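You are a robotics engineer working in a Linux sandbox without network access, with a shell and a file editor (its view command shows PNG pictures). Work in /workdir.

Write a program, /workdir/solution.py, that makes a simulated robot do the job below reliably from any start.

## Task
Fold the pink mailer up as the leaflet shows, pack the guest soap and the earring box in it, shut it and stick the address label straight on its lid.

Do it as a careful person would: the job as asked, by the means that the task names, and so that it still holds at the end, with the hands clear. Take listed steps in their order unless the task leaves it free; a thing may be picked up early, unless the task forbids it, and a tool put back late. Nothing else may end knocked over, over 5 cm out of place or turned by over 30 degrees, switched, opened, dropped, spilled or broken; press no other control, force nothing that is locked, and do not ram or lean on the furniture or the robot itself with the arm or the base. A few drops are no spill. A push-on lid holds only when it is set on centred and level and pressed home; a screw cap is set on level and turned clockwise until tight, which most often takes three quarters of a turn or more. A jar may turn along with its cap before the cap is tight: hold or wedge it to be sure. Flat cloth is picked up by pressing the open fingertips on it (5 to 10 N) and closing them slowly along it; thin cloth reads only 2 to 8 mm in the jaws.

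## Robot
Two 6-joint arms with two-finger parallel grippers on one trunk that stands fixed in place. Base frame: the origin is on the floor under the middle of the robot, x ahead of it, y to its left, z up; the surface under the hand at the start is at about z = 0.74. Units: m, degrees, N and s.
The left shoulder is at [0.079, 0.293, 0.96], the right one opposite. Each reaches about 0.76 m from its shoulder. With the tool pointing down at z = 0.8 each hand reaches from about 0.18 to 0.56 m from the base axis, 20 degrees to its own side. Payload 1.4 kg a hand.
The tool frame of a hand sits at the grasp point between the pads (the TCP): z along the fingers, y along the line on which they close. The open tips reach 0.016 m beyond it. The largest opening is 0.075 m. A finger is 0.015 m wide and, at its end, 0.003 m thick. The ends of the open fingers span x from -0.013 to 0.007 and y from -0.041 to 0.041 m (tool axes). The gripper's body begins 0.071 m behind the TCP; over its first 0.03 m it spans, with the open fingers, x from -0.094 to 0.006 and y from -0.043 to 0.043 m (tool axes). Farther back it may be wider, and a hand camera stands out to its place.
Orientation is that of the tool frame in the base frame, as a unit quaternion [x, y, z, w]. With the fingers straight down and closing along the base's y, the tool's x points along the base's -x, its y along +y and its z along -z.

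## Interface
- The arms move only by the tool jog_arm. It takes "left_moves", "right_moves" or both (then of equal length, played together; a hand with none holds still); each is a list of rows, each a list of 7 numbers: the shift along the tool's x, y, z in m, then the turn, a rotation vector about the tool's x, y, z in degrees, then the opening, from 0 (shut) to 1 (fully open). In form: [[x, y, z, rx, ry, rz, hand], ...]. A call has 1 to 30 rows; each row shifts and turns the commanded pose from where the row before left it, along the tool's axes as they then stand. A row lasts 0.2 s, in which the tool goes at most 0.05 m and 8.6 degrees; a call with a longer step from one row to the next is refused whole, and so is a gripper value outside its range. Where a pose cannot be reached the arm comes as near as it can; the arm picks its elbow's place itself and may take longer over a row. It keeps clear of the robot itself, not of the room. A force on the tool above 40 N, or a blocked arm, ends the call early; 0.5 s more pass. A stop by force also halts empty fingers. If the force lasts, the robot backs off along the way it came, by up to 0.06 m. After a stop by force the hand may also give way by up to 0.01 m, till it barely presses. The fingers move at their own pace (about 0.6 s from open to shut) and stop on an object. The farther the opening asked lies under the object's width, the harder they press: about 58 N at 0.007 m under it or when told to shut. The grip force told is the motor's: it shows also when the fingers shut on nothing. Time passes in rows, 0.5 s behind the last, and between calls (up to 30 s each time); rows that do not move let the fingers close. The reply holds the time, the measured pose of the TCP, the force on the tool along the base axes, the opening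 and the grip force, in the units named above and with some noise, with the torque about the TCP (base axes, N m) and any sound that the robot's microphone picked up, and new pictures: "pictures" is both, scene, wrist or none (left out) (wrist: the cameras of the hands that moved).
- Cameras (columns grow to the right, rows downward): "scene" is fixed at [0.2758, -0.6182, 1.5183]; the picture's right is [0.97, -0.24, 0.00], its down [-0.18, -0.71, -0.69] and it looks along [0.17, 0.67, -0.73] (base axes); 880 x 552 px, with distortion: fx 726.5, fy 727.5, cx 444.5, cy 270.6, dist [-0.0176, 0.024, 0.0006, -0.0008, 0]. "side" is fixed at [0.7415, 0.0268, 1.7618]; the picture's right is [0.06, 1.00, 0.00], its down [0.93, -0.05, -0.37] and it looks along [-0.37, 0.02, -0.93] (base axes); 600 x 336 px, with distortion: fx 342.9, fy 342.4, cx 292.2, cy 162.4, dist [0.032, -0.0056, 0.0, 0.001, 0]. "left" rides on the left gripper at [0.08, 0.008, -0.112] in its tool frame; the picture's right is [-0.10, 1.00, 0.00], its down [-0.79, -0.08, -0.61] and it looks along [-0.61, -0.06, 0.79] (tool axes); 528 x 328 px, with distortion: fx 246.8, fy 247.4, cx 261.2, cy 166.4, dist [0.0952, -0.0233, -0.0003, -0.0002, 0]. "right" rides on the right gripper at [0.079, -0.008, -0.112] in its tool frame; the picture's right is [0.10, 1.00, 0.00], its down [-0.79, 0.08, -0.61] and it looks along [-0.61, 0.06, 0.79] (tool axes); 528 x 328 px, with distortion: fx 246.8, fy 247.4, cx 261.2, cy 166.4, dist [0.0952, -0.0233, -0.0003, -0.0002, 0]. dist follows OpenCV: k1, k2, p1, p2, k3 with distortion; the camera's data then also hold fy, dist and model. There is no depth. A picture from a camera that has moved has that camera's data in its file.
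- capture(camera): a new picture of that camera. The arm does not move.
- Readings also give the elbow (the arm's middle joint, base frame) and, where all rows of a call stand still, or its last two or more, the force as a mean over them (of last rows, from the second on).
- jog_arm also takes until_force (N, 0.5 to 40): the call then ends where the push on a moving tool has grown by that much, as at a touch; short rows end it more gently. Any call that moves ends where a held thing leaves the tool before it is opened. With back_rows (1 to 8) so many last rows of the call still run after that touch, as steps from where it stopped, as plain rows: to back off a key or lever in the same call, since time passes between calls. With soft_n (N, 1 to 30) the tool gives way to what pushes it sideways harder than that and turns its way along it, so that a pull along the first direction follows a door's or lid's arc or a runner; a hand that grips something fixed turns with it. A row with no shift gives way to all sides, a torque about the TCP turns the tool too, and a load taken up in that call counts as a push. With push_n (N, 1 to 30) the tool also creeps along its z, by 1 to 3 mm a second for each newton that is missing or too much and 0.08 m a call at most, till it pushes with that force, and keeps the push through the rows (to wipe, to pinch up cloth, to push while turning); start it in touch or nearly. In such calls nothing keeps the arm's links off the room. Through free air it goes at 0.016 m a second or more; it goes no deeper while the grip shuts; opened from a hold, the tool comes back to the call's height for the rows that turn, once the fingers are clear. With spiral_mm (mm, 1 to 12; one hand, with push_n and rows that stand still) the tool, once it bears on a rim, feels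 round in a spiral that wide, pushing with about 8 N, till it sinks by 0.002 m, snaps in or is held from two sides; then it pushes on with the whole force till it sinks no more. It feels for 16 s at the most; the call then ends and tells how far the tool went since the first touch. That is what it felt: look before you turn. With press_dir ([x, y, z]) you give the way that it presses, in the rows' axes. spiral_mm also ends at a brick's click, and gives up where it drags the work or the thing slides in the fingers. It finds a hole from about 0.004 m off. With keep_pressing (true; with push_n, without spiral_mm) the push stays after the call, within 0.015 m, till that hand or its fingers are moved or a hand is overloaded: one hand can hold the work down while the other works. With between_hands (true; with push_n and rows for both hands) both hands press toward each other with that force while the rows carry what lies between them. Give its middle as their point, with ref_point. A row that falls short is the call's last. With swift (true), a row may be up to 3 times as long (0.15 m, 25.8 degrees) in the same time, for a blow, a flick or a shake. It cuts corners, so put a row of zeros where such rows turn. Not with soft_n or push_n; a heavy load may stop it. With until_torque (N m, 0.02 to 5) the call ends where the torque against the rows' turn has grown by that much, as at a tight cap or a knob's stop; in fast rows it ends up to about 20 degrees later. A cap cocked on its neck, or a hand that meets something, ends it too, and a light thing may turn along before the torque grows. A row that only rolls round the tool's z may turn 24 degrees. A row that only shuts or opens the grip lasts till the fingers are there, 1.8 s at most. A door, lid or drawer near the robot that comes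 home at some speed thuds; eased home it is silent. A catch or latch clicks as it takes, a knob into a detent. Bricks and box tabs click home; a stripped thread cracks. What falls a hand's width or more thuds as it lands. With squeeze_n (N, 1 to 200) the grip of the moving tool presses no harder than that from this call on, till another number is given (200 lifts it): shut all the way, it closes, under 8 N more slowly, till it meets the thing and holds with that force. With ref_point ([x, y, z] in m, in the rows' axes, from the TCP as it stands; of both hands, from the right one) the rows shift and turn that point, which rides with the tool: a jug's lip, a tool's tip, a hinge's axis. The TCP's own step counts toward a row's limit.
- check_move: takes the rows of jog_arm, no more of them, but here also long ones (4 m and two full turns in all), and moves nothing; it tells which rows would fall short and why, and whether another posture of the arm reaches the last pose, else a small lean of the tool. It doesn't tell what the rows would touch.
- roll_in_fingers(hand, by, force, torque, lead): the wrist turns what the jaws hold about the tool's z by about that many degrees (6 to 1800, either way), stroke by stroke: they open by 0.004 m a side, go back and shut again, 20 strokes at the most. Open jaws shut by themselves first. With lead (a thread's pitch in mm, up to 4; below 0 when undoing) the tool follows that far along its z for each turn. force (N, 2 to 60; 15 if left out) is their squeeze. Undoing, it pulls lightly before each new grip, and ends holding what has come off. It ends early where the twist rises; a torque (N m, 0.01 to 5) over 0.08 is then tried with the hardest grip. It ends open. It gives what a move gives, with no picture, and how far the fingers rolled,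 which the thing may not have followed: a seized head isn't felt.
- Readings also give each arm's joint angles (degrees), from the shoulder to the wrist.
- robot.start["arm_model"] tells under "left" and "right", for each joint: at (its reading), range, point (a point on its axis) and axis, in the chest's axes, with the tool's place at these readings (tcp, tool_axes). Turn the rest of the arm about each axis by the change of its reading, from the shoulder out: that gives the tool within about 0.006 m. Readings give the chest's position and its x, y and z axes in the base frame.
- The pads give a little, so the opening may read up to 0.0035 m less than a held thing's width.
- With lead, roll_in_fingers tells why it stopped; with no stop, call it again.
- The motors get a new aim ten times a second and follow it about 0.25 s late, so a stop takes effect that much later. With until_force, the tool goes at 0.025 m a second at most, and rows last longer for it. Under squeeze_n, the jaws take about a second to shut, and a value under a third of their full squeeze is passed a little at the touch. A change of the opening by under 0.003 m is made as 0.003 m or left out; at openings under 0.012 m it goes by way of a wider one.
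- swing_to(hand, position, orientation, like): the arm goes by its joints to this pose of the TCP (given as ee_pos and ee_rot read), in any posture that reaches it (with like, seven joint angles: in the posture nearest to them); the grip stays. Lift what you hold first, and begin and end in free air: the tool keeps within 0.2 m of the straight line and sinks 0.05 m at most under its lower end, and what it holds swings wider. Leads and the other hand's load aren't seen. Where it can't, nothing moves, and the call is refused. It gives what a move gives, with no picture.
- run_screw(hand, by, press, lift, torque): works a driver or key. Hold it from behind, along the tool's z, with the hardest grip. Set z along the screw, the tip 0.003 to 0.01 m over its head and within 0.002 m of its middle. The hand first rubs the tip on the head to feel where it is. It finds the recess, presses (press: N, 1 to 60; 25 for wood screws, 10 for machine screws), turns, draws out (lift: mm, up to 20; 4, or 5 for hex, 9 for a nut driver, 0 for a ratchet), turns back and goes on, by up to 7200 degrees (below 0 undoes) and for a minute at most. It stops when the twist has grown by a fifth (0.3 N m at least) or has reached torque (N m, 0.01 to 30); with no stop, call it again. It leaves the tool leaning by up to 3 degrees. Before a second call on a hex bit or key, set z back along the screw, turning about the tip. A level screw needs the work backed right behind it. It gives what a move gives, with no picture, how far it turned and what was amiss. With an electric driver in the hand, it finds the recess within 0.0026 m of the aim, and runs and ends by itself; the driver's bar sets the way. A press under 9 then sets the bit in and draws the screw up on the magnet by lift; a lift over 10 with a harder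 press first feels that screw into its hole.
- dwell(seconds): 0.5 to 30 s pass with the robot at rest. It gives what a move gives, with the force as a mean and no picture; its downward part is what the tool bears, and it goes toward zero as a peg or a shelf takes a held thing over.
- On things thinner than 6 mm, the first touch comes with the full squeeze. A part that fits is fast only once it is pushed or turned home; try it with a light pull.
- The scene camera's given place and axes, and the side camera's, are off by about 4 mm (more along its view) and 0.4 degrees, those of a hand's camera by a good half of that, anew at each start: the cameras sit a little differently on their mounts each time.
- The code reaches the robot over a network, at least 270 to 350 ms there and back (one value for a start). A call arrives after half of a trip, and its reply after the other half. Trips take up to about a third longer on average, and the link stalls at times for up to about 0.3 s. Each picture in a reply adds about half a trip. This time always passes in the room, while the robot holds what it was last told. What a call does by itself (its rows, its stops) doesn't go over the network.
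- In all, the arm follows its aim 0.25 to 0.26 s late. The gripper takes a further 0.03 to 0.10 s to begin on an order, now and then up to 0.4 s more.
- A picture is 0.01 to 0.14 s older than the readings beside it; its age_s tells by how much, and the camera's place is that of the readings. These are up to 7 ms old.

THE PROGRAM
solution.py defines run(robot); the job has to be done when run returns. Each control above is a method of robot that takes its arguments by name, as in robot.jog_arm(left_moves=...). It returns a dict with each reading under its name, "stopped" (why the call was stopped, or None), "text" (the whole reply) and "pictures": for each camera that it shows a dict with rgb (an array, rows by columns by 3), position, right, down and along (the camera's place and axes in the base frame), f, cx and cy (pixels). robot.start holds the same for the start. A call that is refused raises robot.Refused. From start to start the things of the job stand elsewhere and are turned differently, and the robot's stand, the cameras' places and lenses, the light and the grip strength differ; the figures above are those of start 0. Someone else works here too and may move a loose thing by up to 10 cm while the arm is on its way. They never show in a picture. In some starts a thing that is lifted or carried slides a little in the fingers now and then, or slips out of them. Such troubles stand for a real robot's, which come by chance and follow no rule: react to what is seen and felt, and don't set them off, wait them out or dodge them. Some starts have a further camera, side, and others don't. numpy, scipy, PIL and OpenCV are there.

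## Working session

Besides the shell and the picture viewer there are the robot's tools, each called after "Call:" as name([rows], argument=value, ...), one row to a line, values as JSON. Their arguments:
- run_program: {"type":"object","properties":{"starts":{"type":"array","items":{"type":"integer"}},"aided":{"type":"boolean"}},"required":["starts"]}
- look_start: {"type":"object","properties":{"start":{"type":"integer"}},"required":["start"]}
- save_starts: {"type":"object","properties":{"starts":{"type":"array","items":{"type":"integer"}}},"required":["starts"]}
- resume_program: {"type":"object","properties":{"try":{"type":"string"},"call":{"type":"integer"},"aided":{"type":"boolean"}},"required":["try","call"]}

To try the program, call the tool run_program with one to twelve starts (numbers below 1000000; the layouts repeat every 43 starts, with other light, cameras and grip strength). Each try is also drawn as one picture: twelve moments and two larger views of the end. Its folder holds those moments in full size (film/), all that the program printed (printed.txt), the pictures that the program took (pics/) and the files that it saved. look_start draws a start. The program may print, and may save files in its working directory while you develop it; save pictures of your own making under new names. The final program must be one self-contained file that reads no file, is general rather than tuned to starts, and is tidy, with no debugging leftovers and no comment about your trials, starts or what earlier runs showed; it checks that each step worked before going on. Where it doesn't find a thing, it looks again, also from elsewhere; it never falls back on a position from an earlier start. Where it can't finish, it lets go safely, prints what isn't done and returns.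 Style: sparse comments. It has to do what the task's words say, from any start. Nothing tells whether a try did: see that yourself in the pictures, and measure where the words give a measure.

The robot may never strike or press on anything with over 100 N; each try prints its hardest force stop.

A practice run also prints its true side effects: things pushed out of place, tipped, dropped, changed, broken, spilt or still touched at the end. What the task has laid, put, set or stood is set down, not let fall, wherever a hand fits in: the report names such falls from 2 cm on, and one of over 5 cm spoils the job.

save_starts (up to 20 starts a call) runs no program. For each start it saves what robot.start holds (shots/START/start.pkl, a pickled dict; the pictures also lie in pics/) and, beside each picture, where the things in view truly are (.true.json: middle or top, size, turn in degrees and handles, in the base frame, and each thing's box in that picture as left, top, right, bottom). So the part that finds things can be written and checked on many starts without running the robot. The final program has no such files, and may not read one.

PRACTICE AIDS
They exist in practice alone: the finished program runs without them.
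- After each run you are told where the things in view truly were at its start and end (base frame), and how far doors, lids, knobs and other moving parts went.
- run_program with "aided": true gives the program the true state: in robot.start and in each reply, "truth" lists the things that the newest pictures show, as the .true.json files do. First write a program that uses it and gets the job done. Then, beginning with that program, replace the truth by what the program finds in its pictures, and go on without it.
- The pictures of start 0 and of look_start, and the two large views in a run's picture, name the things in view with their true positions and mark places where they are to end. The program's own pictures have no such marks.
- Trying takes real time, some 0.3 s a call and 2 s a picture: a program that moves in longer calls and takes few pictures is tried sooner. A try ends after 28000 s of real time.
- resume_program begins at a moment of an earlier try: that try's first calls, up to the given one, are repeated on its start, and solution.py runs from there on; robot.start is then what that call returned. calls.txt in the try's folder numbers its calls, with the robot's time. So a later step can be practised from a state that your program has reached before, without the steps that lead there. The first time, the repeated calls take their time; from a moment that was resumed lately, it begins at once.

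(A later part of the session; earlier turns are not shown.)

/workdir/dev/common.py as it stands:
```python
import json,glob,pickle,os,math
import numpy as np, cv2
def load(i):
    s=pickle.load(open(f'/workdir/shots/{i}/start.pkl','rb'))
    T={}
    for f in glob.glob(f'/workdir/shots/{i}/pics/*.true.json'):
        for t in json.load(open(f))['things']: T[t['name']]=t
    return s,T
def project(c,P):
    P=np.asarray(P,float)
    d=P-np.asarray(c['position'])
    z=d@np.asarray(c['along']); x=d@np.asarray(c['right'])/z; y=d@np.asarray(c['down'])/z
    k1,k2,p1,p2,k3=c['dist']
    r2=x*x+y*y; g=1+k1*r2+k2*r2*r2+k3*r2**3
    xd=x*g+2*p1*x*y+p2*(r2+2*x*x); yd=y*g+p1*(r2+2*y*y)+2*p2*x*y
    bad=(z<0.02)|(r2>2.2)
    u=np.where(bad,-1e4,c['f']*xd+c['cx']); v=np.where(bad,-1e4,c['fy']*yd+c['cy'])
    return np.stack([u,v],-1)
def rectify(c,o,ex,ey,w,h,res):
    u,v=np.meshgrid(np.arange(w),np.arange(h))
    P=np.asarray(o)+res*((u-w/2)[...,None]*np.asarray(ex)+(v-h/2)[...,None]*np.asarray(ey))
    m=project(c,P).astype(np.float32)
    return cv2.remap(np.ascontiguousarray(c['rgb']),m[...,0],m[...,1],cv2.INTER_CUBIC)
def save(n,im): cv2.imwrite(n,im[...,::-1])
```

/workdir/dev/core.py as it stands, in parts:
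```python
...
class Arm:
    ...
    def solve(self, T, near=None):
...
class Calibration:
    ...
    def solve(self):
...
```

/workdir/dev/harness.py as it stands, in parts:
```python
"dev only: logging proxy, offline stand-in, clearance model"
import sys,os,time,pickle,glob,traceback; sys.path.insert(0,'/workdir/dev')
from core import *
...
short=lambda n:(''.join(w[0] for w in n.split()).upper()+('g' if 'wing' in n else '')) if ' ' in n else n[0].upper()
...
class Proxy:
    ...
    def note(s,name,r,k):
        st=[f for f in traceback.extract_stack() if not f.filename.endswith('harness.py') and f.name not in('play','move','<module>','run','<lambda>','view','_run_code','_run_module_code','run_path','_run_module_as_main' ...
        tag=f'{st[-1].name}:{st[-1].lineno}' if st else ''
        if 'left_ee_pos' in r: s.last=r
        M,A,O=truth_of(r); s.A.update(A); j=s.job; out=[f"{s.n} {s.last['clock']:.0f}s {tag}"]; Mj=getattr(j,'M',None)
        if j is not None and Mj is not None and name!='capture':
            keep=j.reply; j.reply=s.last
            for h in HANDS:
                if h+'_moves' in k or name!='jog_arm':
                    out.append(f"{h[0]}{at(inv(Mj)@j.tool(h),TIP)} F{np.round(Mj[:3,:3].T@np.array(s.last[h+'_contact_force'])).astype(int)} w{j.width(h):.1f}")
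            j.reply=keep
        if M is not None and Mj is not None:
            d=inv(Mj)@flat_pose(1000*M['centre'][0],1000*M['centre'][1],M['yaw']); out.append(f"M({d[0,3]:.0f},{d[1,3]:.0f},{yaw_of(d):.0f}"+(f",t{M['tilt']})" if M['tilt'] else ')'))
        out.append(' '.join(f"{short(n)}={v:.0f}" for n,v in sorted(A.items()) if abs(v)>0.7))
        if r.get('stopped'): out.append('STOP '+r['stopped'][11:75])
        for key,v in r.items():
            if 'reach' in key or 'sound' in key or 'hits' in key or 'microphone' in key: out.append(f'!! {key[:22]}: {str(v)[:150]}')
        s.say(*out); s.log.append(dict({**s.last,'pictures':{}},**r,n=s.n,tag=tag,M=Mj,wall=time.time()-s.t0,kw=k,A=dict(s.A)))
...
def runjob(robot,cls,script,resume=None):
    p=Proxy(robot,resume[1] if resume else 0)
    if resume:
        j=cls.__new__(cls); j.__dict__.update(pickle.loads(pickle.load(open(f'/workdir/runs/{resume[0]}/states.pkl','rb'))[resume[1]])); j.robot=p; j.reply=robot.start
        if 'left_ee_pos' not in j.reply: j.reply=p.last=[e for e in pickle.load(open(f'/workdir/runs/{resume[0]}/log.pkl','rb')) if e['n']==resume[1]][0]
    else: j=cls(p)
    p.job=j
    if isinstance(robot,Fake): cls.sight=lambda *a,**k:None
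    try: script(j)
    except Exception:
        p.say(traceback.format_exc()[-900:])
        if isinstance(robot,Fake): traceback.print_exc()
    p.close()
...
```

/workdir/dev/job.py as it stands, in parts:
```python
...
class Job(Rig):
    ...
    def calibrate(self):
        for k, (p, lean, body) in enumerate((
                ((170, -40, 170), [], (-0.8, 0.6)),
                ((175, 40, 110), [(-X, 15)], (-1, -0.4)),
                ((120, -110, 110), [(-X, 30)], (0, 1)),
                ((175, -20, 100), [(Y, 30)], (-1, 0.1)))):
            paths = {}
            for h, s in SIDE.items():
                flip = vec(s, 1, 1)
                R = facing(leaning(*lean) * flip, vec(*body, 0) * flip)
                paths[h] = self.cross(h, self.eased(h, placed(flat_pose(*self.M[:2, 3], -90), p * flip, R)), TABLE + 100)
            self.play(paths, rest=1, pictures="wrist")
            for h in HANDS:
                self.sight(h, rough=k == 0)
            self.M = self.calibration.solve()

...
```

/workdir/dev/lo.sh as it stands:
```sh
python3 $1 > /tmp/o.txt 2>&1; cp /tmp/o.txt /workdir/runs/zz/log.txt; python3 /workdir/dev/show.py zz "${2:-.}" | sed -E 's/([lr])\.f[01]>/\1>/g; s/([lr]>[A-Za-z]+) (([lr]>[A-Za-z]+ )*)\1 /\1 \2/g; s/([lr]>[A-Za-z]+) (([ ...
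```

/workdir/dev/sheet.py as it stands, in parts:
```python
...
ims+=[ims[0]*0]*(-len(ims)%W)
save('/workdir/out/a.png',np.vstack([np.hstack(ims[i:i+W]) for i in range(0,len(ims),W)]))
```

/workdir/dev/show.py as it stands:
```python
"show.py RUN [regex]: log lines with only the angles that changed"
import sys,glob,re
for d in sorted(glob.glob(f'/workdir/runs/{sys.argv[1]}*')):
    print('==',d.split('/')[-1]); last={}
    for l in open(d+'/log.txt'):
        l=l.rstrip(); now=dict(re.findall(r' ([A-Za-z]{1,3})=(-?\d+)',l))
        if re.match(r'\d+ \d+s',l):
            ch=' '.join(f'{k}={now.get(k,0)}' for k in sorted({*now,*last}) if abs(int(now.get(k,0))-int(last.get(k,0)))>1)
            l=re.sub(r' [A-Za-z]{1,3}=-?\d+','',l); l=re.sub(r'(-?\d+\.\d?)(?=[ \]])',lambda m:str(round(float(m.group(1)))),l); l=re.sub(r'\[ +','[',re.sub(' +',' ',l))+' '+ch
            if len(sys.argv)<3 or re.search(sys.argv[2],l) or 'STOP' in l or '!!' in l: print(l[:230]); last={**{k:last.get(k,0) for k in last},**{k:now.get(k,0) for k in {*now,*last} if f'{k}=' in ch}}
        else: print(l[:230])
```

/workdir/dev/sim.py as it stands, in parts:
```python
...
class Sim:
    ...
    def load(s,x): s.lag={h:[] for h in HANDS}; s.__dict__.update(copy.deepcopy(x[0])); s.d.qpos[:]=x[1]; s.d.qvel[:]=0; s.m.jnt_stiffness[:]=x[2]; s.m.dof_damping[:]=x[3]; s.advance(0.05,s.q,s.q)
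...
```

```bash
cd /workdir; python3 dev/show.py 025_start18 | grep -v 'calibrate\|slide\|clear:' | cut -c1-170
```

```text
== 025_start18
10 28s bring:378 l[-204 -36 139] F[1 4 -1] w75 r[204 -36 140] F[-1 3 0] w74 M(-9,-15,0) 
11 32s lift_side:270 l[-204 -45 139] F[1 4 1] w75 r[50 16 3] F[-1 0 11] w0 M(-12,-0,2) 
12 36s catch:188 l[-190 22 4] F[1 1 15] w75 M(-12,-0,2) 
13 40s lift_side:275 l[-136 26 61] F[0 -3 -1] w75 r[49 14 4] F[0 2 13] w0 M(-9,-0,2) 
14 41s lift_side:278 l[-148 24 80] F[0 1 -2] w75 r[51 14 4] F[0 0 12] w0 M(-9,-0,2) 
15 45s lift_side:270 l[-206 -44 138] F[1 4 0] w75 r[49 15 3 ] F[0 2 13] w0 M(-9,-1,2) 
16 49s catch:188 l[-190 23 4] F[0 1 14] w75 M(-12,-0,2) 
17 53s lift_side:275 l[-144 24 62] F[-3 -1 1] w75 r[46 15 4] F[1 1 10] w0 M(-10,-0,1) LI=22 LT=39 LW=3
18 54s lift_side:278 l[-149 24 79] F[2 5 -2] w75 r[48 15 3] F[-1 2 12] w0 M(-10,-0,1) LI=6 LT=15 LW=0
22 64s lift_side:270 l[-50 16 5] F[-2 -2 25] w0 r[205 -29 139] F[-1 3 -1] w75 M(-9,-0,1) 
23 68s catch:188 r[188 24 -1] F[0 -3 7] w75 M(-12,-0,2) LI=0
24 71s lift_side:275 l[-52 14 6] F[-4 -3 20] w0 r[147 24 57] F[4 0 1] w75 M(-12,-0,2) LI=6 RI=35 RT=28
25 73s lift_side:278 l[-53 14 6] F[-2 -3 20] w0 r[149 23 76] F[-1 0 -3] w75 M(-12,-0,2) RI=12 RT=9
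26 77s lift_side:270 l[-49 15 5] F[-3 -2 23] w0 r[210 -27 140] F[-1 3 0] w75 M(-13,-1,2) 
27 81s catch:188 r[188 25 0] F[0 -1 4] w75 M(-12,-0,2) LI=0
28 84s lift_side:275 l[-47 16 6] F[-3 -3 20] w0 r[137 26 56 ] F[2 0 -2] w75 M(-12,-0,2) RI=31 RT=26 RW=14
29 86s lift_side:278 l[-48 16 6] F[-1 -1 22] w0 r[148 23 76] F[-2 1 -2] w75 M(-12,-0,2) LI=6 RI=13 RT=9 RW=0
33 96s fold_front:239 l[-203 -45 138] F[0 0 -1] w75 r[10 78 -2 ] F[-2 4 17] w0 M(-13,-1,2) RI=0
34 100s catch:188 l[-51 -83 5] F[0 -1 19] w75 M(-12,-0,2) LI=0 RT=0
35 104s fold_front:245 l[-53 -42 96] F[-1 -8 0] w75 r[12 79 -2] F[-3 6 16] w0 M(-12,9,2,t30) B=30 F=7 LW=2 RW=2
36 109s fold_front:250 l[-29 -81 19] F[-3 -6 1] w45 r[13 81 -2] F[0 -3 15] w0 M(-12,2,2,t7) B=7 F=0 LT=0
37 113s fold_front:252 r[13 24 0] F[-1 1 19] w0 M(-11,4,1) F=10 LT=15 RT=9
38 115s fold_front:257 l[-24 -69 42] F[1 0 -2] w42 r[15 24 0] F[-3 1 15] w0 M(-10,4,1) F=0 LW=0
   lag [-3.  -1.5 -1. ] push 3.0
39 116s fold_front:257 l[-26 -53 56] F[-1 -1 -3] w34 r[14 20 0] F[-2 0 16] w0 M(-12,-0,2) 
   lag [ -1.9 -12.7  -3.4] push 2.0
40 118s fold_front:257 l[-27 -46 61] F[0 0 -2] w28 r[14 20 0] F[-4 -2 15] w0 M(-12,-0,2) 
   lag [-0.8 -9.1 -2.3] push 2.0
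41 119s fold_front:257 l[-27 -32 64] F[-3 -3 1] w25 r[14 20 0] F[-5 -2 15] w0 M(-12,-0,2) 
   lag [-0.6 -9.3 -3.6] push 2.0
42 120s fold_front:257 l[-28 -18 61] F[-3 -3 2] w25 r[14 20 0] F[-4 -2 15] w0 M(-12,-0,2) 
   lag [ 0.9 -7.8 -3.6] push 2.0
43 122s fold_front:257 l[-29 -6 51] F[-2 -3 1] w25 r[14 21 0] F[-3 1 17] w0 M(-12,-0,2) 
   lag [ 1.8 -4.8 -0.8] push 2.0
44 123s fold_front:257 l[-31 1 38] F[-2 -2 2] w25 r[13 21 0] F[-1 0 17] w0 M(-12,-0,2) 
   lag [ 3.7 -1.   1.5] push 2.0
45 124s fold_front:257 l[-32 5 25] F[-2 -3 2] w25 r[13 21 1] F[-2 0 18] w0 M(-12,-0,2) 
   lag [4.4 2.1 1.7] push 2.2
46 126s fold_front:257 l[-32 5 13] F[-3 -6 6] w25 r[13 21 0] F[-1 -2 16] w0 M(-12,-0,2) 
   lag [5.  4.2 3.1] push 2.0
47 127s fold_front:262 l[-33 4 11 ] F[-2 -2 14] w24 M(-12,-0,2) 
48 130s let_up:212 l[-24 -69 90] F[1 3 -2] w25 r[14 21 0] F[-4 0 18] w0 M(-12,-0,2) LT=0
49 134s fold_front:239 l[-202 -49 138] F[-1 -3 -1] w75 r[8 78 -2] F[-1 3 16] w0 M(-7,1,2,t8) LI=6 LT=15 RT=0
50 138s catch:188 l[-53 -85 5] F[0 0 19] w75 M(-12,-0,2,t1) B=1 LI=0
51 142s fold_front:245 l[-54 -40 96] F[-2 -5 -1] w75 r[3 75 -2] F[0 -1 15] w0 M(-12,9,2,t33) B=32 F=7 LW=3
52 147s fold_front:250 l[-28 -82 19 ] F[-2 -6 2] w45 r[4 78 -2] F[0 -3 14] w0 M(-12,-0,2,t8) B=8 F=1 LT=0
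53 151s fold_front:252 r[14 25 0] F[-2 2 18] w0 M(-11,2,2) F=11 LT=15 LW=1 RT=9
54 154s fold_front:257 l[-29 -83 35] F[1 -3 -6] w40 r[15 25 1] F[-3 2 20] w0 M(-11,3,1,t3) F=17
   lag [ 1.1 12.   5.5] push 6.9
55 155s fold_front:257 l[-27 -65 52] F[1 -4 -2] w34 r[14 22 0] F[-2 2 17] w0 M(-11,3,1) F=51
   lag [-0.7  2.5  0.2] push 8.1
56 156s fold_front:257 l[-26 -42 66] F[-3 -8 -1] w29 r[14 18 0] F[-3 5 16] w0 M(-12,-1,2) F=85
   lag [ -1.2 -13.8  -7.2] push 3.9
57 158s fold_front:257 l[-27 -33 64] F[-2 -7 2] w25 r[14 20 1] F[-2 3 16] w0 M(-12,-1,2) F=97
   lag [-0.8 -8.4 -4.2] push 2.0
58 159s fold_front:257 l[-26 -21 59] F[-2 -5 3] w25 r[14 22 0] F[-2 3 16] w0 M(-12,-1,2) F=111
   lag [-1.2 -3.9 -1.7] push 2.0
59 160s fold_front:257 l[-26 -8 52] F[-2 -6 3] w25 r[14 22 0] F[0 -2 17] w0 M(-12,-1,2) F=128
   lag [-1.2 -2.7 -1.8] push 2.1
60 162s fold_front:257 l[-26 1 42] F[-3 -7 13] w25 r[14 22 0] F[-2 -2 17] w0 M(-12,-1,2) F=143 LFE=-14 RFE=-14
   lag [-1.5 -1.  -2.6] push 3.1
61 163s fold_front:257 l[-12 5 35] F[-2 -10 18] w25 r[14 23 0 ] F[-2 2 18] w0 M(-12,-1,2) F=150 LFE=-37 RFE=-37
   lag [-15.5   1.3  -8.2] push 6.0
62 164s fold_front:257 l[-13 9 26] F[-3 -10 25] w25 r[14 23 0] F[-2 -2 14] w0 M(-12,-1,2) F=162 LFE=-79 RFE=-79
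   lag [-14.3   0.4  -9. ] push 9.2
63 166s fold_front:262 l[-17 4 18] F[-1 -6 26] w24 M(-12,-1,2) 
64 169s let_up:212 l[-25 -70 88] F[1 1 -2] w25 r[14 23 0] F[-4 0 18] w0 M(-12,-1,2) F=91 LFE=-42 LT=0 RFE=-42
68 179s fold_back_ear:219 l[-48 74 4] F[-4 -4 26] w0 r[207 -14 139] F[0 3 -1] w75 M(-8,1,2,t9) B=9 RT=0 RW=0
69 183s catch:188 r[106 76 0] F[0 0 5] w75 M(-12,-1,2,t9) F=0 LFE=0 LI=0 RFE=0 RT=9 RW=2
70 187s fold_back_ear:230 l[-52 72 5] F[-3 -1 23] w0 r[85 76 45] F[4 2 8] w36 M(-12,-1,2,t9) RBE=70
71 189s fold_back_ear:232 l[-53 71 4] F[-2 -3 22] w0 r[44 73 8] F[3 -4 11] w25 M(-12,-1,2,t9) F=91 RBE=172 RI=0
72 192s let_up:212 l[-54 71 4] F[-1 -3 24] w0 r[105 77 68] F[0 1 -2] w25 M(-12,-1,2,t9) F=0 RBE=92 RI=13
76 202s fold_back_ear:219 l[-200 -58 139] F[1 4 0] w75 r[48 76 1] F[0 0 19] w0 M(-12,-1,2,t9) B=9 LT=0
77 206s catch:188 l[-109 76 5] F[-2 -5 16] w75 M(-12,-1,2,t9) F=0 LFE=0 LT=15 RFE=0 RI=0
78 210s fold_back_ear:230 l[-77 76 46] F[-1 -4 -1] w35 r[47 74 2] F[0 1 11] w0 M(-12,-1,2,t9) LBE=81
79 212s fold_back_ear:232 l[-48 74 14] F[-6 -5 16] w25 r[47 75 2] F[0 -1 13] w0 M(-12,-1,2,t9) F=91 LBE=172 LI=0
80 215s let_up:212 l[-107 81 72] F[0 1 -4] w25 r[49 75 1] F[0 0 14] w0 M(-12,-1,2,t9) F=0 LBE=92 LI=6
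84 224s fold_front_ear:282 l[-203 -59 139] F[1 4 0] w75 r[49 14 2] F[1 -1 18] w0 M(-12,-2,2) B=9 LT=0
85 232s fold_front_ear:292 l[-56 -49 30] F[-1 2 1] w13 M(-12,-1,2) F=86 LFE=167 LT=15
86 233s fold_front_ear:292 l[-56 -49 30] F[-4 -3 0] w7 M(-12,-1,2) F=89 LFE=172 LI=0
87 237s fold_front_ear:295 l[-112 -43 82] F[0 0 -2] w46 M(-12,-1,2) F=83 LBE=0 LFE=94 LI=6
91 246s fold_front_ear:282 l[-50 14 4] F[-2 -2 26] w0 r[208 -14 139] F[-1 4 0] w75 M(-11,-1,2) B=10 RFE=0 RW=0
92 254s fold_front_ear:292 r[56 -51 30] F[3 -1 -1] w7 M(-12,1,2) F=90 RFE=172
93 256s fold_front_ear:292 r[56 -51 30] F[4 -1 0] w7 M(-12,1,2) RI=0
94 259s fold_front_ear:295 r[111 -48 82] F[0 0 -3] w52 M(-12,1,2) F=83 RBE=0 RFE=96 RI=13
98 268s take_back_ear:303 l[-88 90 32] F[2 4 4] w2 M(-13,1,2,t10) B=10 LBE=90 RBE=0
99 276s raise_back:316 l[-91 55 44] F[2 4 1] w2 M(-13,-5,2) B=42
100 277s raise_back:316 l[-91 51 44] F[0 3 1] w2 M(-14,-7,2) B=46
101 282s take_back_ear:303 r[88 58 49 ] F[3 -4 2] w2 M(-13,-1,2) F=0 LI=0 RBE=90 RI=0
102 284s raise_back:319 l[-87 18 75] F[2 3 -2] w36 M(-13,-1,2) F=83
103 290s raise_back:321 l[-202 -57 139] F[-1 1 -1] w75 r[88 23 41] F[0 -6 19] w2 M(-13,0,3) B=89 LBE=0 LFE=0 LI=6 LT=0 RI=13
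104 294s roll_side:327 l[-238 -7 8] F[0 -1 2] w0 M(-12,-0,2) LT=15
105 299s roll_side:331 l[-81 -9 55] F[-2 -3 3] w54 M(-11,-2,3) F=0 LBE=93 LFE=94 LI=17 LT=64 LW=90 RBE=92 RI=0
106 303s roll_side:334 l[-82 2 36] F[0 -1 1] w26 M(-9,15,-5) STOP row 12 (left hand): the held thing left the tool; the commanded B=0 F=84 LBE=90 LFE=92 LI=65 LT=90 RBE=8
107 305s roll_side:335 l[-86 2 34] F[-3 -3 5] w17 M(-9,15,-5) LI=89 LT=78
108 308s roll_side:336 l[-90 -7 87] F[1 0 -3] w27 M(-11,12,-3) F=0 LFE=89 LI=50 LT=55 LW=66 LWg=17 RBE=88 RI=0
109 310s first_half:17 l[-90 -8 87] F[0 -1 -2] w27 r[93 25 44] F[1 0 2] w2 M(-11,12,-3) 
wall 1037
```

```bash
cd /workdir && python3 - <<'E'
p='/workdir/dev/show.py'
open(p,'w').write('''"show.py RUN [regex]: log lines with only the angles that changed"
import sys,glob,re
for d in sorted(glob.glob(f'/workdir/runs/{sys.argv[1]}*')):
    print('==',d.split('/')[-1]); last={}; cur={}
    for l in open(d+'/log.txt'):
        l=l.rstrip(); cur.update(re.findall(r' ([A-Za-z]{1,3})=(-?\\d+)',l))
        if re.match(r'\\d+ \\d+s',l):
            ch={k:v for k,v in sorted(cur.items()) if abs(int(v)-int(last.get(k,0)))>1}
            l=re.sub(r' [A-Za-z]{1,3}=-?\\d+','',l); l=re.sub(r'(-?\\d+\\.\\d?)(?=[ \\]])',lambda m:str(round(float(m.group(1)))),l); l=re.sub(r' +\\]',']',re.sub(r'\\[ +','[',re.sub(' +',' ',l)))
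            l=re.sub(r'[lr]\\[-?2[01]\\d -?\\d+ 1[34]\\d\\] F\\[[^\\]]*\\] w7[45] ','',l)+' '+' '.join(f'{k}={v}' for k,v in ch.items())
            if len(sys.argv)<3 or re.search(sys.argv[2],l) or 'STOP' in l or '!!' in l: print(l[:230]); last.update(ch)
        elif len(sys.argv)<3 or not l.startswith('  ') or re.search(sys.argv[2],l): print(l[:230])
''')
p='/workdir/dev/harness.py'; s=open(p).read()
s=s.replace("for n,v in sorted(A.items()) if abs(v)>0.7))","for n,v in sorted(A.items())))")
open(p,'w').write(s)
import pickle,sys
sys.path.insert(0,'/workdir/dev')
from harness import short
import re
for k in (20,18,4,13):
    d=f'/workdir/runs/025_start{k}'; L={e['n']:e for e in pickle.load(open(d+'/log.pkl','rb'))}; out=[]
    for l in open(d+'/log.txt'):
        m=re.match(r'(\d+) \d+s',l)
        if m: l=re.sub(r' [A-Za-z]{1,3}=-?\d+','',l.rstrip())+''.join(f' {short(n)}={v:.0f}' for n,v in L[int(m.group(1))]['A'].items())+'\n'
        out.append(l)
    open(d+'/log.txt','w').write(''.join(out))
E
python3 dev/show.py 025_start20 'catch|fold_front:24|lift_side:27[58]|fold_back_ear:23|let_up|take|raise|roll' | cut -c1-170;python3 dev/show.py 025_start13 'catch|fold_front:2[45][^7]|lift_side:27[58]|fold_back_ear:23|let_up|take|raise|roll' | cut -c1-170; python3 dev/show.py 025_start4 'catch|fold_front:2[45][^7]|lift_side:27[58]|fold_back_ear:23|let_up|take|raise|roll' | cut -c1-170
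```

```text
== 025_start20
15 46s catch:188 l[-190 23 1] F[-2 -5 9] w75 M(7,2,-1) 
16 50s lift_side:275 l[-137 25 62] F[-4 -6 0] w75 r[47 15 5] F[0 1 17] w0 M(7,2,-1) LI=5 LT=10
17 52s lift_side:278 l[-148 23 78] F[1 0 -2] w75 r[48 15 4] F[1 -2 16] w0 M(7,2,-1) 
22 65s catch:188 r[189 22 3] F[0 -3 10] w75 M(7,2,-1) 
23 69s lift_side:275 l[-51 15 4] F[-2 -2 9] w0 r[147 23 61] F[3 2 0] w75 M(7,2,-1) RI=26 RT=37
24 71s lift_side:278 l[-52 16 4] F[1 1 14] w0 r[149 24 79] F[0 1 -3] w75 M(7,2,-1) RI=8 RT=13
TROUBLE fold_front ('left',) a pose is out of reach
TROUBLE fold_front ('left',) a pose is out of reach
32 89s catch:188 r[107 76 4] F[1 -1 13] w75 M(7,2,-1) 
33 94s fold_back_ear:230 l[-46 74 3] F[-1 -2 15] w0 r[82 75 51] F[5 -5 6] w36 M(7,2,-1) RBE=74
34 96s fold_back_ear:232 l[-48 75 3] F[1 1 13] w0 r[43 72 13] F[2 5 14] w25 M(7,2,-1) RBE=172
35 99s let_up:212 l[-48 74 3] F[1 2 15] w0 r[104 78 73] F[0 4 -2] w25 M(7,2,-1) RBE=92
40 112s catch:188 l[-109 75 1] F[-3 -6 8] w75 M(7,2,-1) 
41 116s fold_back_ear:230 l[-88 75 46] F[-3 5 8] w35 r[49 78 4] F[1 -2 18] w0 M(7,2,-1) LBE=67
42 119s fold_back_ear:232 l[-46 73 10] F[-4 -6 11] w25 r[49 78 4] F[0 -1 18] w0 M(7,2,-1) LBE=172
43 121s let_up:212 l[-103 78 71] F[0 -1 -2] w25 r[51 78 4] F[1 -2 19] w0 M(7,2,-1) LBE=92
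47 132s take_back_ear:303 l[-89 86 30] F[-3 -5 -1] w2 M(5,1,-1) LBE=90
48 139s raise_back:316 l[-92 48 46] F[1 0 5] w2 M(2,-8,-3) B=47 LBE=92
49 141s raise_back:316 l[-90 46 45] F[0 -2 7] w2 M(3,-6,-3) B=52
50 145s take_back_ear:303 r[89 55 51] F[0 0 3] w2 M(5,2,-1) RBE=89
51 148s raise_back:319 l[-86 15 75] F[2 3 -3] w36 M(5,2,-1) 
52 153s raise_back:321 r[90 24 39] F[1 -3 17] w2 M(5,2,-1) B=89
53 157s roll_side:327 l[-235 -9 9] F[-1 0 3] w0 M(6,2,-1) 
54 162s roll_side:331 l[-80 -10 58] F[-3 -1 3] w55 M(9,3,-1) LBE=94 LI=18 LT=58 LW=90 RBE=91
55 166s roll_side:334 l[-77 -3 36] F[-2 -4 4] w26 M(9,3,-1) LI=50 LT=100
56 168s roll_side:335 l[-83 -2 35] F[0 -1 11] w18 M(9,3,-1) LBE=91 LI=66 LT=95
57 171s roll_side:336 l[-86 -7 88] F[0 2 -2] w27 M(9,3,-1) LBE=89 LI=36 LT=61 LW=58
wall 562
== 025_start13
16 47s catch:188 l[-188 23 2] F[0 1 8] w75 M(6,-18,-2) 
17 50s lift_side:275 l[-146 23 61] F[-4 -3 1] w75 r[49 13 5] F[2 -3 20] w0 M(6,-18,-2) LI=28 LT=35
18 52s lift_side:278 l[-148 24 79] F[0 -1 -2] w75 r[50 14 5] F[0 -1 19] w0 M(6,-18,-2) LI=9 LT=12
23 66s catch:188 r[189 22 4] F[-1 -2 15] w75 M(6,-18,-2) 
24 69s lift_side:275 l[-47 14 6] F[-3 -2 19] w0 r[146 22 63] F[3 1 1] w75 M(6,-18,-2) RI=35 RT=29
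25 71s lift_side:278 l[-49 15 6] F[0 0 18] w0 r[148 22 82] F[0 0 -2] w75 M(6,-18,-2) RI=13 RT=9
27 79s catch:188 r[190 22 4] F[1 -3 13] w75 M(6,-18,-2) 
28 82s lift_side:275 l[-46 15 6] F[-1 2 17] w0 r[137 26 61] F[2 1 -2] w75 M(6,-18,-2) RI=32 RT=27 RW=14
29 84s lift_side:278 l[-48 15 6] F[0 -1 18] w0 r[147 22 82] F[0 -1 -2] w75 M(6,-18,-2) RI=13 RT=10 RW=0
34 98s catch:188 l[-52 -84 5] F[1 -2 17] w75 M(6,-18,-2) 
35 102s fold_front:245 l[-56 -45 97] F[-1 -6 -2] w75 r[0 103 6] F[2 4 25] w0 M(6,-10,-3,t30) B=30 F=7 LW=4 RW=4
36 107s fold_front:250 l[-30 -83 20] F[-3 -5 2] w45 r[0 104 4] F[-1 4 22] w0 M(5,-17,-3,t8) B=8 F=0 LW=2 RW=2
37 110s fold_front:252 r[-7 12 48] F[5 -2 9] w0 M(17,-31,-21) STOP row 14 (right hand): the force on the tool passed its limit at 6 LW=0
TROUBLE fold_front ('left',) stopped in row 14 (right hand): the force on the tool passed its limit at 62 N (the readings are from after the stop); the commanded pose is 
44 127s catch:188 l[-53 -86 4] F[-1 -3 16] w74 M(12,-15,-2,t1) B=1
45 131s fold_front:245 l[-53 -42 98] F[-4 -9 2] w75 r[-30 89 4] F[6 4 24] w0 M(12,-7,-2,t33) B=33 F=6 LW=4
46 136s fold_front:250 l[-28 -82 21] F[-1 -4 2] w45 r[-30 91 4] F[3 2 23] w0 M(12,-15,-2,t9) B=8 F=0 LW=2
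47 139s fold_front:252 r[12 22 4] F[4 0 26] w0 M(12,-11,-4) F=7
58 157s let_up:212 l[-26 -68 90] F[0 4 -2] w25 r[13 18 4] F[1 1 21] w0 M(12,-15,-2) F=0
63 172s catch:188 r[108 75 4] F[1 -1 15] w75 M(12,-15,-2,t9) 
64 176s fold_back_ear:230 l[-46 75 5] F[-1 1 20] w0 r[76 75 46] F[2 0 -1] w36 M(12,-15,-2,t9) RBE=86
65 179s fold_back_ear:232 l[-46 76 5] F[-1 -2 21] w0 r[47 73 12] F[6 -2 18] w25 M(12,-15,-2,t9) RBE=172
66 182s let_up:212 l[-47 75 5] F[0 1 21] w0 r[104 78 74] F[-2 3 -1] w25 M(12,-15,-2,t9) RBE=92
71 195s catch:188 l[-107 77 4] F[0 -6 10] w75 M(12,-15,-2,t9) 
72 199s fold_back_ear:230 l[-90 77 48] F[-4 7 6] w36 r[51 77 5] F[2 -1 19] w0 M(12,-15,-2,t9) LBE=60
73 201s fold_back_ear:232 l[-44 75 14] F[-2 4 15] w25 r[51 78 5] F[2 -1 20] w0 M(12,-15,-2,t9) LBE=172
74 204s let_up:212 l[-105 83 72] F[2 -3 -2] w25 r[51 78 5] F[2 -1 21] w0 M(12,-15,-2,t9) LBE=92
78 214s take_back_ear:303 l[-88 90 34] F[2 6 5] w2 M(12,-15,-2,t9) LBE=90 RBE=89
79 221s raise_back:316 l[-86 65 51] F[1 3 4] w2 M(11,-16,-2) B=38
80 223s raise_back:316 l[-86 59 52] F[0 2 3] w2 M(12,-17,-2) B=44
81 228s take_back_ear:303 r[89 61 47] F[2 -1 3] w2 M(12,-15,-2) 
82 230s raise_back:319 l[-87 24 76] F[0 3 -2] w36 M(12,-15,-2) 
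83 236s raise_back:321 l[-180 -108 140] F[0 0 -2] w75 r[92 23 37] F[3 -2 11] w2 M(10,-18,-2) B=90
84 239s roll_side:327 l[-236 -7 12] F[-1 0 2] w0 M(12,-15,-2) LW=0
85 245s roll_side:331 l[-78 -7 60] F[-2 2 1] w54 M(12,-15,-1) LI=25 LT=52 LW=90
86 248s roll_side:334 l[-79 -1 37] F[-1 -3 2] w28 M(13,-10,-4) LI=53 LT=98
87 250s roll_side:335 l[-83 -2 34] F[0 0 9] w18 M(13,-10,-4) LI=79 LT=86
88 253s roll_side:336 l[-87 -5 87] F[-1 0 -3] w28 M(13,-11,-4) LI=43 LT=58 LW=59
wall 828
== 025_start4
15 46s catch:188 l[-189 23 3] F[-2 -4 9] w74 M(-0,-5,-1) 
16 50s lift_side:275 l[-137 25 62] F[-2 -6 1] w75 r[48 13 4] F[0 2 12] w0 M(-0,-5,-1) LI=10 LT=6
17 52s lift_side:278 l[-147 23 80] F[2 1 -2] w75 r[50 13 4] F[0 2 13] w0 M(-0,-5,-1) 
19 60s catch:188 l[-190 22 2] F[-1 -4 10] w74 M(-0,-5,-1) 
20 63s lift_side:275 l[-140 25 60] F[-2 -2 -1] w75 r[48 13 4] F[0 1 10] w0 M(-0,-5,-1) LI=32 LT=25 LW=13
21 65s lift_side:278 l[-149 23 79] F[1 5 -3] w75 r[49 14 4] F[-1 2 11] w0 M(-0,-5,-1) LI=26 LT=20 LW=17
26 79s catch:188 r[189 22 1] F[0 2 9] w75 M(-0,-5,-1) LI=12 LT=8 LW=1
27 82s lift_side:275 l[-49 15 5] F[-2 -1 15] w0 r[136 25 60] F[2 -5 -1] w75 M(-0,-5,-1) RI=5 RT=8
28 84s lift_side:278 l[-50 15 5] F[1 2 14] w0 r[148 24 77] F[-1 1 -3] w75 M(-0,-5,-1) 
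30 92s catch:188 r[189 23 1] F[2 -4 7] w75 M(-0,-5,-1) 
31 96s lift_side:275 l[-47 14 5] F[-3 -2 14] w0 r[140 24 58] F[3 -1 -1] w75 M(-0,-5,-1) RI=24 RT=38 RW=8
32 98s lift_side:278 l[-48 14 5] F[-2 -3 15] w0 r[148 24 78] F[0 0 -3] w75 M(-0,-5,-1) RI=7 RT=14 RW=0
37 112s catch:188 l[-52 -86 4] F[-2 -4 13] w75 M(-0,-5,-1) 
38 116s fold_front:245 l[-53 -44 95] F[-1 -6 -1] w75 r[12 77 1] F[0 5 19] w0 M(-0,2,-2,t30) B=30 F=8 LW=4 RW=4
39 121s fold_front:250 l[-29 -85 19] F[-3 -5 2] w45 r[12 79 1] F[0 -3 18] w0 M(-0,-5,-2,t7) B=7 F=0 RW=1
40 125s fold_front:252 r[13 21 3] F[2 -2 17] w0 M(1,-2,-2) F=10
51 142s let_up:212 l[-25 -69 90] F[2 3 -2] w25 r[14 20 2] F[-1 -1 17] w0 M(-0,-5,-1) F=0
53 151s catch:188 l[-53 -87 4] F[2 1 17] w75 M(-0,-6,-1,t1) B=1
54 155s fold_front:245 l[-52 -42 95] F[2 -5 -1] w75 r[2 74 1] F[-2 5 18] w0 M(1,3,-1,t33) B=33 F=7 RW=4
55 160s fold_front:250 l[-28 -83 18] F[-2 -6 3] w45 r[4 76 1] F[0 -2 18] w0 M(-0,-5,-1,t8) B=8 F=1 RW=2
56 164s fold_front:252 r[12 23 2] F[2 -2 20] w0 M(2,-4,-1) F=12
67 182s let_up:212 l[-11 -55 112] F[1 2 -2] w25 r[10 24 6] F[1 -3 3] w0 M(1,-3,-1) F=92 LFE=-42 LW=2 RFE=-42 RW=0
71 195s catch:188 r[83 74 11] F[0 -3 2] w74 M(0,-5,-1,t9) 
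72 200s fold_back_ear:230 l[-29 79 21] F[-2 -1 1] w0 r[56 78 63] F[-3 8 0] w35 M(0,-5,-1,t9) 
73 202s fold_back_ear:232 l[-31 77 19] F[0 2 1] w0 r[21 76 26] F[-1 3 0] w25 M(0,-5,-1,t9) 
74 205s let_up:212 l[-32 78 18] F[-2 0 0] w0 r[92 81 86] F[0 1 -3] w25 M(0,-5,-1,t9) 
76 213s catch:188 r[86 76 11] F[0 1 6] w75 M(0,-5,-1,t9) 
77 217s fold_back_ear:230 l[-28 78 17] F[2 3 0] w0 r[56 75 65] F[-3 7 -2] w35 M(0,-5,-1,t9) 
78 219s fold_back_ear:232 l[-30 78 17] F[2 3 0] w0 r[22 73 27] F[0 0 2] w25 M(0,-5,-1,t9) 
79 222s let_up:212 l[-33 77 15] F[-2 -3 0] w0 r[92 80 85] F[-2 7 0] w25 M(0,-5,-1,t9) 
81 230s catch:188 r[84 75 11] F[1 -1 5] w75 M(0,-5,-1,t9) 
82 234s fold_back_ear:230 l[-29 79 19] F[0 0 1] w0 r[55 78 63] F[-3 7 -1] w35 M(0,-5,-1,t9) 
83 236s fold_back_ear:232 l[-31 78 18] F[1 1 0] w0 r[22 74 27] F[3 -7 1] w25 M(0,-5,-1,t9) 
84 239s let_up:212 l[-33 79 17] F[-2 -6 2] w0 r[92 80 83] F[-1 0 -2] w25 M(0,-5,-1,t9) 
89 253s catch:188 l[-85 100 31] F[-4 -6 1] w75 M(0,-5,-1,t9) RW=2
90 258s fold_back_ear:230 l[-52 92 104] F[0 0 -2] w35 r[21 32 7] F[-2 4 2] w0 M(-18,-22,-11,t9) 
91 260s fold_back_ear:232 l[-25 93 65] F[0 1 1] w25 r[20 32 7] F[0 0 3] w0 M(-18,-22,-11,t9) 
92 263s let_up:212 l[-89 95 128] F[2 4 -2] w25 r[23 33 7] F[-1 -3 1] w0 M(-18,-22,-11,t9) 
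94 271s catch:188 l[-89 104 30] F[-2 -8 1] w75 M(1,-4,-1,t9) 
95 275s fold_back_ear:230 l[-56 95 102] F[0 1 -2] w35 r[29 56 8] F[1 -3 0] w0 M(-22,-22,-12,t10) B=10
96 278s fold_back_ear:232 l[-26 98 66] F[0 0 2] w25 r[31 55 7] F[1 -2 2] w0 M(-22,-22,-12,t10) 
97 280s let_up:212 l[-90 97 128] F[1 1 -3] w25 r[32 55 7] F[0 -2 3] w0 M(-22,-22,-12,t10) 
99 288s catch:188 l[-92 108 29] F[0 -2 2] w75 M(1,-4,-1,t10) 
100 293s fold_back_ear:230 l[-57 98 102] F[1 10 0] w35 r[48 52 8] F[1 -1 -1] w0 M(-9,-23,-10,t10) 
101 295s fold_back_ear:232 l[-28 100 62] F[-1 4 1] w25 r[49 52 8] F[-4 3 0] w0 M(-9,-23,-10,t10) 
102 298s let_up:212 l[-95 97 126] F[-1 9 1] w25 r[51 52 7] F[1 -2 0] w0 M(-9,-23,-10,t10) 
TROUBLE fold_front_ear ('left',) a place is out of reach
TROUBLE fold_front_ear ('left',) a place is out of reach
113 328s fold_front_ear:292 r[107 -92 80] F[1 1 2] w0 M(2,-4,-1,t10) !! right hand out of reac: row 7 (row 7: the arm would meet the robot's body; short by 0.008 m and 0 
TROUBLE fold_front_ear ('right',) row 7 (row 7: the arm would meet the robot's body; short by 0.008 m and 0.0 degrees)
120 344s fold_front_ear:292 r[127 -88 88] F[-4 0 0] w0 M(2,-4,-1) !! right hand out of reac: row 6 (row 6: the arm would meet the robot's body; short by 0.025 m and 0 deg
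TROUBLE fold_front_ear ('right',) row 6 (row 6: the arm would meet the robot's body; short by 0.025 m and 0.0 degrees)
wall 1007
```

```bash
cd /workdir && cat > dev/pics.py <<'E'
"pics.py RUN n:cam n:cam ... [s=scale] [w=cols]"
import sys,pickle,numpy as np,cv2
L={e['n']:e for e in pickle.load(open(f'/workdir/runs/{sys.argv[1]}/log.pkl','rb'))}; o=dict(a.split('=') for a in sys.argv[2:] if '=' in a); sc=float(o.get('s',1)); ims=[]
for a in sys.argv[2:]:
    if '=' in a: continue
    n,c=a.split(':'); c={'l':'left','r':'right','s':'scene','d':'side'}[c]; p=L[int(n)]['pictures'].get(c)
    im=np.zeros((328,528,3),np.uint8) if p is None else np.ascontiguousarray(p['rgb']); im=cv2.resize(im,(int(528*sc),int(328*sc)),interpolation=cv2.INTER_CUBIC if sc>1 else cv2.INTER_AREA); cv2.putText(im,a,(4,14),0,.5,(255,255,0),1); ims.append(im)
W=int(o.get('w',3)); ims+=[ims[0]*0]*(-len(ims)%W); cv2.imwrite('/workdir/out/a.png',np.vstack([np.hstack(ims[i:i+W]) for i in range(0,len(ims),W)])[...,::-1])
E
python3 dev/pics.py 025_start18 104:l 105:l 106:l 107:l 108:l 103:r s=1; sed -n '/^6[3-9] /p;/^70 /p' runs/025_start4/log.txt | cut -c1-150; python3 - <<'E'
import pickle
L={e['n']:e for e in pickle.load(open('/workdir/runs/025_start4/log.pkl','rb'))}
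for n in (65,66,67): print(n,L[n]['stopped'],[k for k in L[n] if not k.startswith(('left_','right_','chest'))], L[n]['text'][:300])
L={e['n']:e for e in pickle.load(open('/workdir/runs/025_start13/log.pkl','rb'))}
for n in (33,34,35,36,37): print(n,L[n]['right_joint angles'],L[n]['right_contact_force'])
print(L[0]['arm_model']['right']['range'])
E
```

```text
63 175s fold_front:257 l[-25.5  -3.2  39.5] F[-3 -7 12] w24.8 r[11.6 21.8  2.1] F[ 0 -2 19] w0.0 M(0,-5,-1) RI=7 RT=14 LFE=-13 RW=-0 LT=8 LW=2 LI=12 R
64 176s fold_front:257 l[-25.8   1.4  30.8] F[ -6 -10  26] w24.6 r[11.7 22.2  2. ] F[ 0 -1 19] w0.0 M(0,-5,-1) RI=7 RT=14 LFE=-41 RW=-0 LT=8 LW=2 LI=1
65 177s fold_front:257 l[-27.    3.3  19.1] F[ -6 -12  29] w24.6 r[12.6 22.9  1.9] F[ 0 -2 18] w0.0 M(0,-5,-1) RI=7 RT=14 LFE=-79 RW=0 LT=8 LW=2 LI=12
66 179s fold_front:262 l[-28.4   0.4  15.4] F[ -8 -11  38] w24.3 M(0,-5,-1) RI=7 RT=14 LFE=-79 RW=0 LT=8 LW=2 LI=12 RFE=-79 RBE=0 F=162 LBE=0 RWg=0 B=
67 182s let_up:212 l[-10.9 -55.4 112.3] F[ 1  2 -2] w24.6 r[10.4 24.2  5.9] F[ 1 -3  3] w0.0 M(1,-3,-1) RI=7 RT=14 LFE=-42 RW=0 LT=8 LW=2 LI=12 RFE=-4
68 184s clear:171 r[  1.9  34.4 131.9] F[ 0  0 -3] w0.0 M(1,-2,-1,t9) RI=7 RT=14 LFE=-42 RW=0 LT=8 LW=2 LI=12 RFE=-42 RBE=0 F=92 LBE=0 RWg=0 B=9 L=-0 
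69 187s clear:172 l[-194.4  -29.7  149.1] F[ 0 -3 -2] w74.7 r[202.1 -25.9 143.1] F[0 4 0] w74.5 M(1,-2,-1,t9) RI=7 RT=14 LFE=-42 RW=0 LT=8 LW=2 LI=12 
70 191s fold_back_ear:219 l[-36.6  81.1  18.5] F[-2 -3  1] w0.0 r[202.2 -26.1 143.1] F[-1  4  1] w74.5 M(1,-2,-1,t9) RI=7 RT=14 LFE=-42 RW=0 LT=8 LW=2
65 None ['stopped', 'text', 'clock', "left joints allow a turn about the tool's z of", "right joints allow a turn about the tool's z of", 'truth', 'pictures', 'n', 'tag', 'M', 'wall', 'kw', 'A'] clock: 177.4
left_ee_pos: [0.4179, 0.0099, 0.7678]
left_ee_rot: [0.719, 0.634, -0.063, 0.278]
left_contact_force: [-11.5, 6.2, 29.5]
left_moment: [0.1, 0.29, -0.04]
left_width: 0.0246
left_grasp_force: 0.1
left_joint angles: [39.2, 37.2, 0.0, 112.2, -0.6, 78.1, -54.7]
left_elbow: [0.1989, 0.1861, 1.
66 None ['stopped', 'text', 'clock', "left joints allow a turn about the tool's z of", 'truth', 'pictures', 'n', 'tag', 'M', 'wall', 'kw', 'A'] clock: 179.2
left_ee_pos: [0.4151, 0.0114, 0.7642]
left_ee_rot: [0.719, 0.636, -0.065, 0.272]
left_contact_force: [-11.1, 8.6, 37.6]
left_moment: [0.0, 0.22, -0.12]
left_width: 0.0243
left_grasp_force: 0.1
left_joint angles: [39.2, 37.6, 0.0, 112.2, -0.2, 78.1, -54.6]
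left_elbow: [0.1999, 0.1859, 1.
67 None ['stopped', 'text', 'clock', "left joints allow a turn about the tool's z of", "right joints allow a turn about the tool's z of", 'truth', 'pictures', 'n', 'tag', 'M', 'wall', 'kw', 'A'] clock: 182.4
left_ee_pos: [0.3583, -0.0039, 0.8595]
left_ee_rot: [0.718, 0.602, -0.049, 0.347]
left_contact_force: [2.4, -0.8, -2.4]
left_moment: [-0.09, -0.08, -0.05]
left_width: 0.0246
left_grasp_force: 0.1
left_joint angles: [47.3, 15.0, 0.0, 125.9, -1.4, 82.9, -50.2]
left_elbow: [0.1201, 0.2349,
33 [19.8, 76.4, 0.0, 39.8, 64.0, 55.7, -4.5] [1.4, -1.7, 24.5]
34 [19.8, 76.6, 0.0, 39.5, 64.2, 55.6, -4.5] [1.9, -0.7, 22.9]
35 [19.5, 81.0, 0.0, 30.2, 67.7, 54.8, -5.0] [4.4, -1.8, 25.0]
36 [19.4, 82.2, 0.0, 28.3, 68.5, 54.6, -5.0] [4.0, 0.9, 22.1]
37 [21.4, 52.7, 0.0, 81.4, 41.6, 43.5, -7.8] [-2.0, -4.5, 8.9]
[[-148.0, 173.0], [-88.0, 118.0], [0.0, 0.0], [2.0, 175.0], [-88.0, 88.0], [2.0, 178.0], [-118.0, 118.0]]
```

View /workdir/out/a.png

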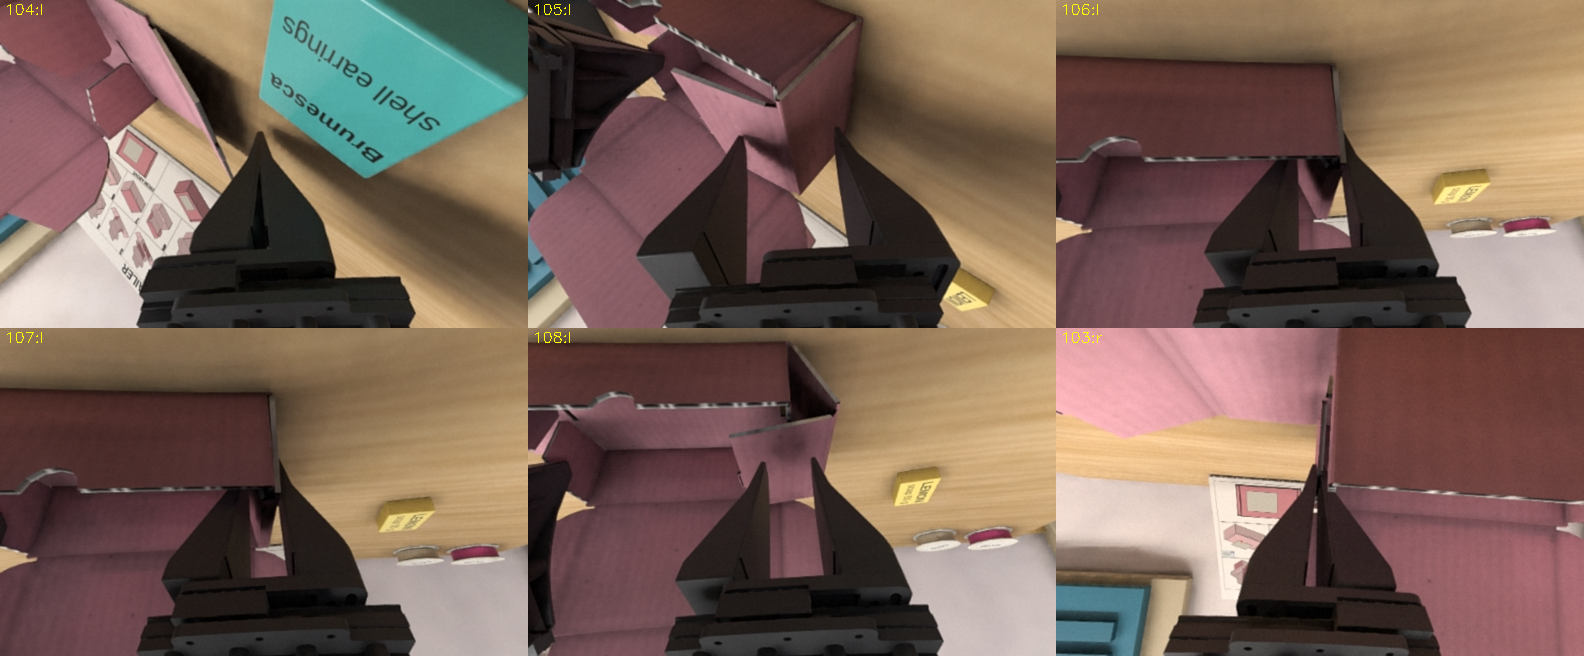

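```bash
cd /workdir && sed -n '/^3[2-7] /p' runs/025_start13/log.txt | cut -c1-130; python3 - <<'E'
import pickle,sys
sys.path.insert(0,'/workdir/dev')
from harness import *
import job
L={e['n']:e for e in pickle.load(open('/workdir/runs/025_start4/log.pkl','rb'))}
print([l for l in L[67]['text'].split('\n') if not l.startswith(('left_','right_','chest'))])
L={e['n']:e for e in pickle.load(open('/workdir/runs/025_start13/log.pkl','rb'))}; S=pickle.load(open('/workdir/runs/025_start13/states.pkl','rb'))
for n in (33,34,35,36,37):
    st=pickle.loads(S[n]); a=st['arms']['right']; print(n,'aim',st['aim']['right'][:3,3],a.solve(st['aim']['right']),'read',1000*np.array(L[n]['right_ee_pos']),np.array(L[n]['right_joint angles'])[Arm.JOINTS],a.error, L[n].get('right_elbow'))
print(L[37]['stopped'])
E
```

```text
32 89s clear:172 l[-204.1  -40.3  139.3] F[1 5 0] w75.0 r[208.4 -34.2 140.5] F[-2  4  0] w75.0 M(6,-18,-2) LFE=0 RT=10 RI=13 RW=0 
33 94s fold_front:239 l[-204.7  -41.2  139.2] F[ 1  4 -2] w75.0 r[ 5.1 89.   3.8] F[ 2  1 24] w0.0 M(6,-18,-2) LFE=0 RT=10 RI=13 R
34 98s catch:188 l[-52.5 -84.5   5. ] F[ 1 -2 17] w74.9 M(6,-18,-2) LFE=0 RT=10 RI=13 RW=0 RBE=0 LW=0 LT=12 LI=9 RFE=0 F=0 RWg=0 L
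35 102s fold_front:245 l[-55.6 -44.9  96.7] F[-1 -6 -2] w75.0 r[  0.1 102.6   5.9] F[ 2  4 25] w0.0 M(6,-10,-3,t30) LFE=0 RT=10 RI
36 107s fold_front:250 l[-29.9 -82.9  19.8] F[-3 -5  2] w44.8 r[  0.4 103.9   4.2] F[-1  4 22] w0.0 M(5,-17,-3,t8) LFE=0 RT=10 RI=
37 110s fold_front:252 r[-7.3 11.6 47.8] F[ 5 -2  9] w0.0 M(17,-31,-21) STOP row 14 (right hand): the force on the tool passed its
['clock: 182.4', "left joints allow a turn about the tool's z of: [60.0, -170.0]", "right joints allow a turn about the tool's z of: [130.0, -100.0]"]
33 aim [475.  -71.8 727.6] [20.1 78.5 39.8 64.5 62.7 -7. ] read [478.9 -52.4 754.7] [19.8 76.4 39.8 64.  55.7 -4.5] [ 1.9 -1.7  1.2 -6.8  2.5  0.8] [0.3201, -0.2062, 1.0221]
34 aim [475.  -71.8 727.6] [20.1 78.5 39.8 64.5 62.7 -7. ] read [479.3 -52.3 754.7] [19.8 76.6 39.5 64.2 55.6 -4.5] [ 1.9 -1.7  1.2 -6.8  2.5  0.8] [0.32, -0.206, 1.0211]
35 aim [472.5 -73.1 729.9] [19.8 84.1 28.8 73.1 61.6 -7.3] read [492.1 -48.6 755.8] [19.5 81.  30.2 67.7 54.8 -5. ] [ 1.9 -1.7  1.2 -6.8  2.5  0.8] [0.325, -0.2059, 1.0012]
36 aim [484.7 -73.6 727.1] [19.6 84.  28.6 70.5 62.6 -7.7] read [493.4 -48.9 754.1] [19.4 82.2 28.3 68.5 54.6 -5. ] [ 1.9 -1.7  1.2 -6.8  2.5  0.8] [0.326, -0.2069, 0.996]
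37 aim [407.3 -38.5 797.1] [21.5 52.7 81.4 41.6 43.5 -7.9] read [407.3 -38.5 797.1] [21.4 52.7 81.4 41.6 43.5 -7.8] [ 1.9 -1.7  1.2 -6.8  2.5  0.8] [0.274, -0.2161, 1.1198]
stopped in row 14 (right hand): the force on the tool passed its limit at 62 N (the readings are from after the stop); the commanded pose is now the measured one
```

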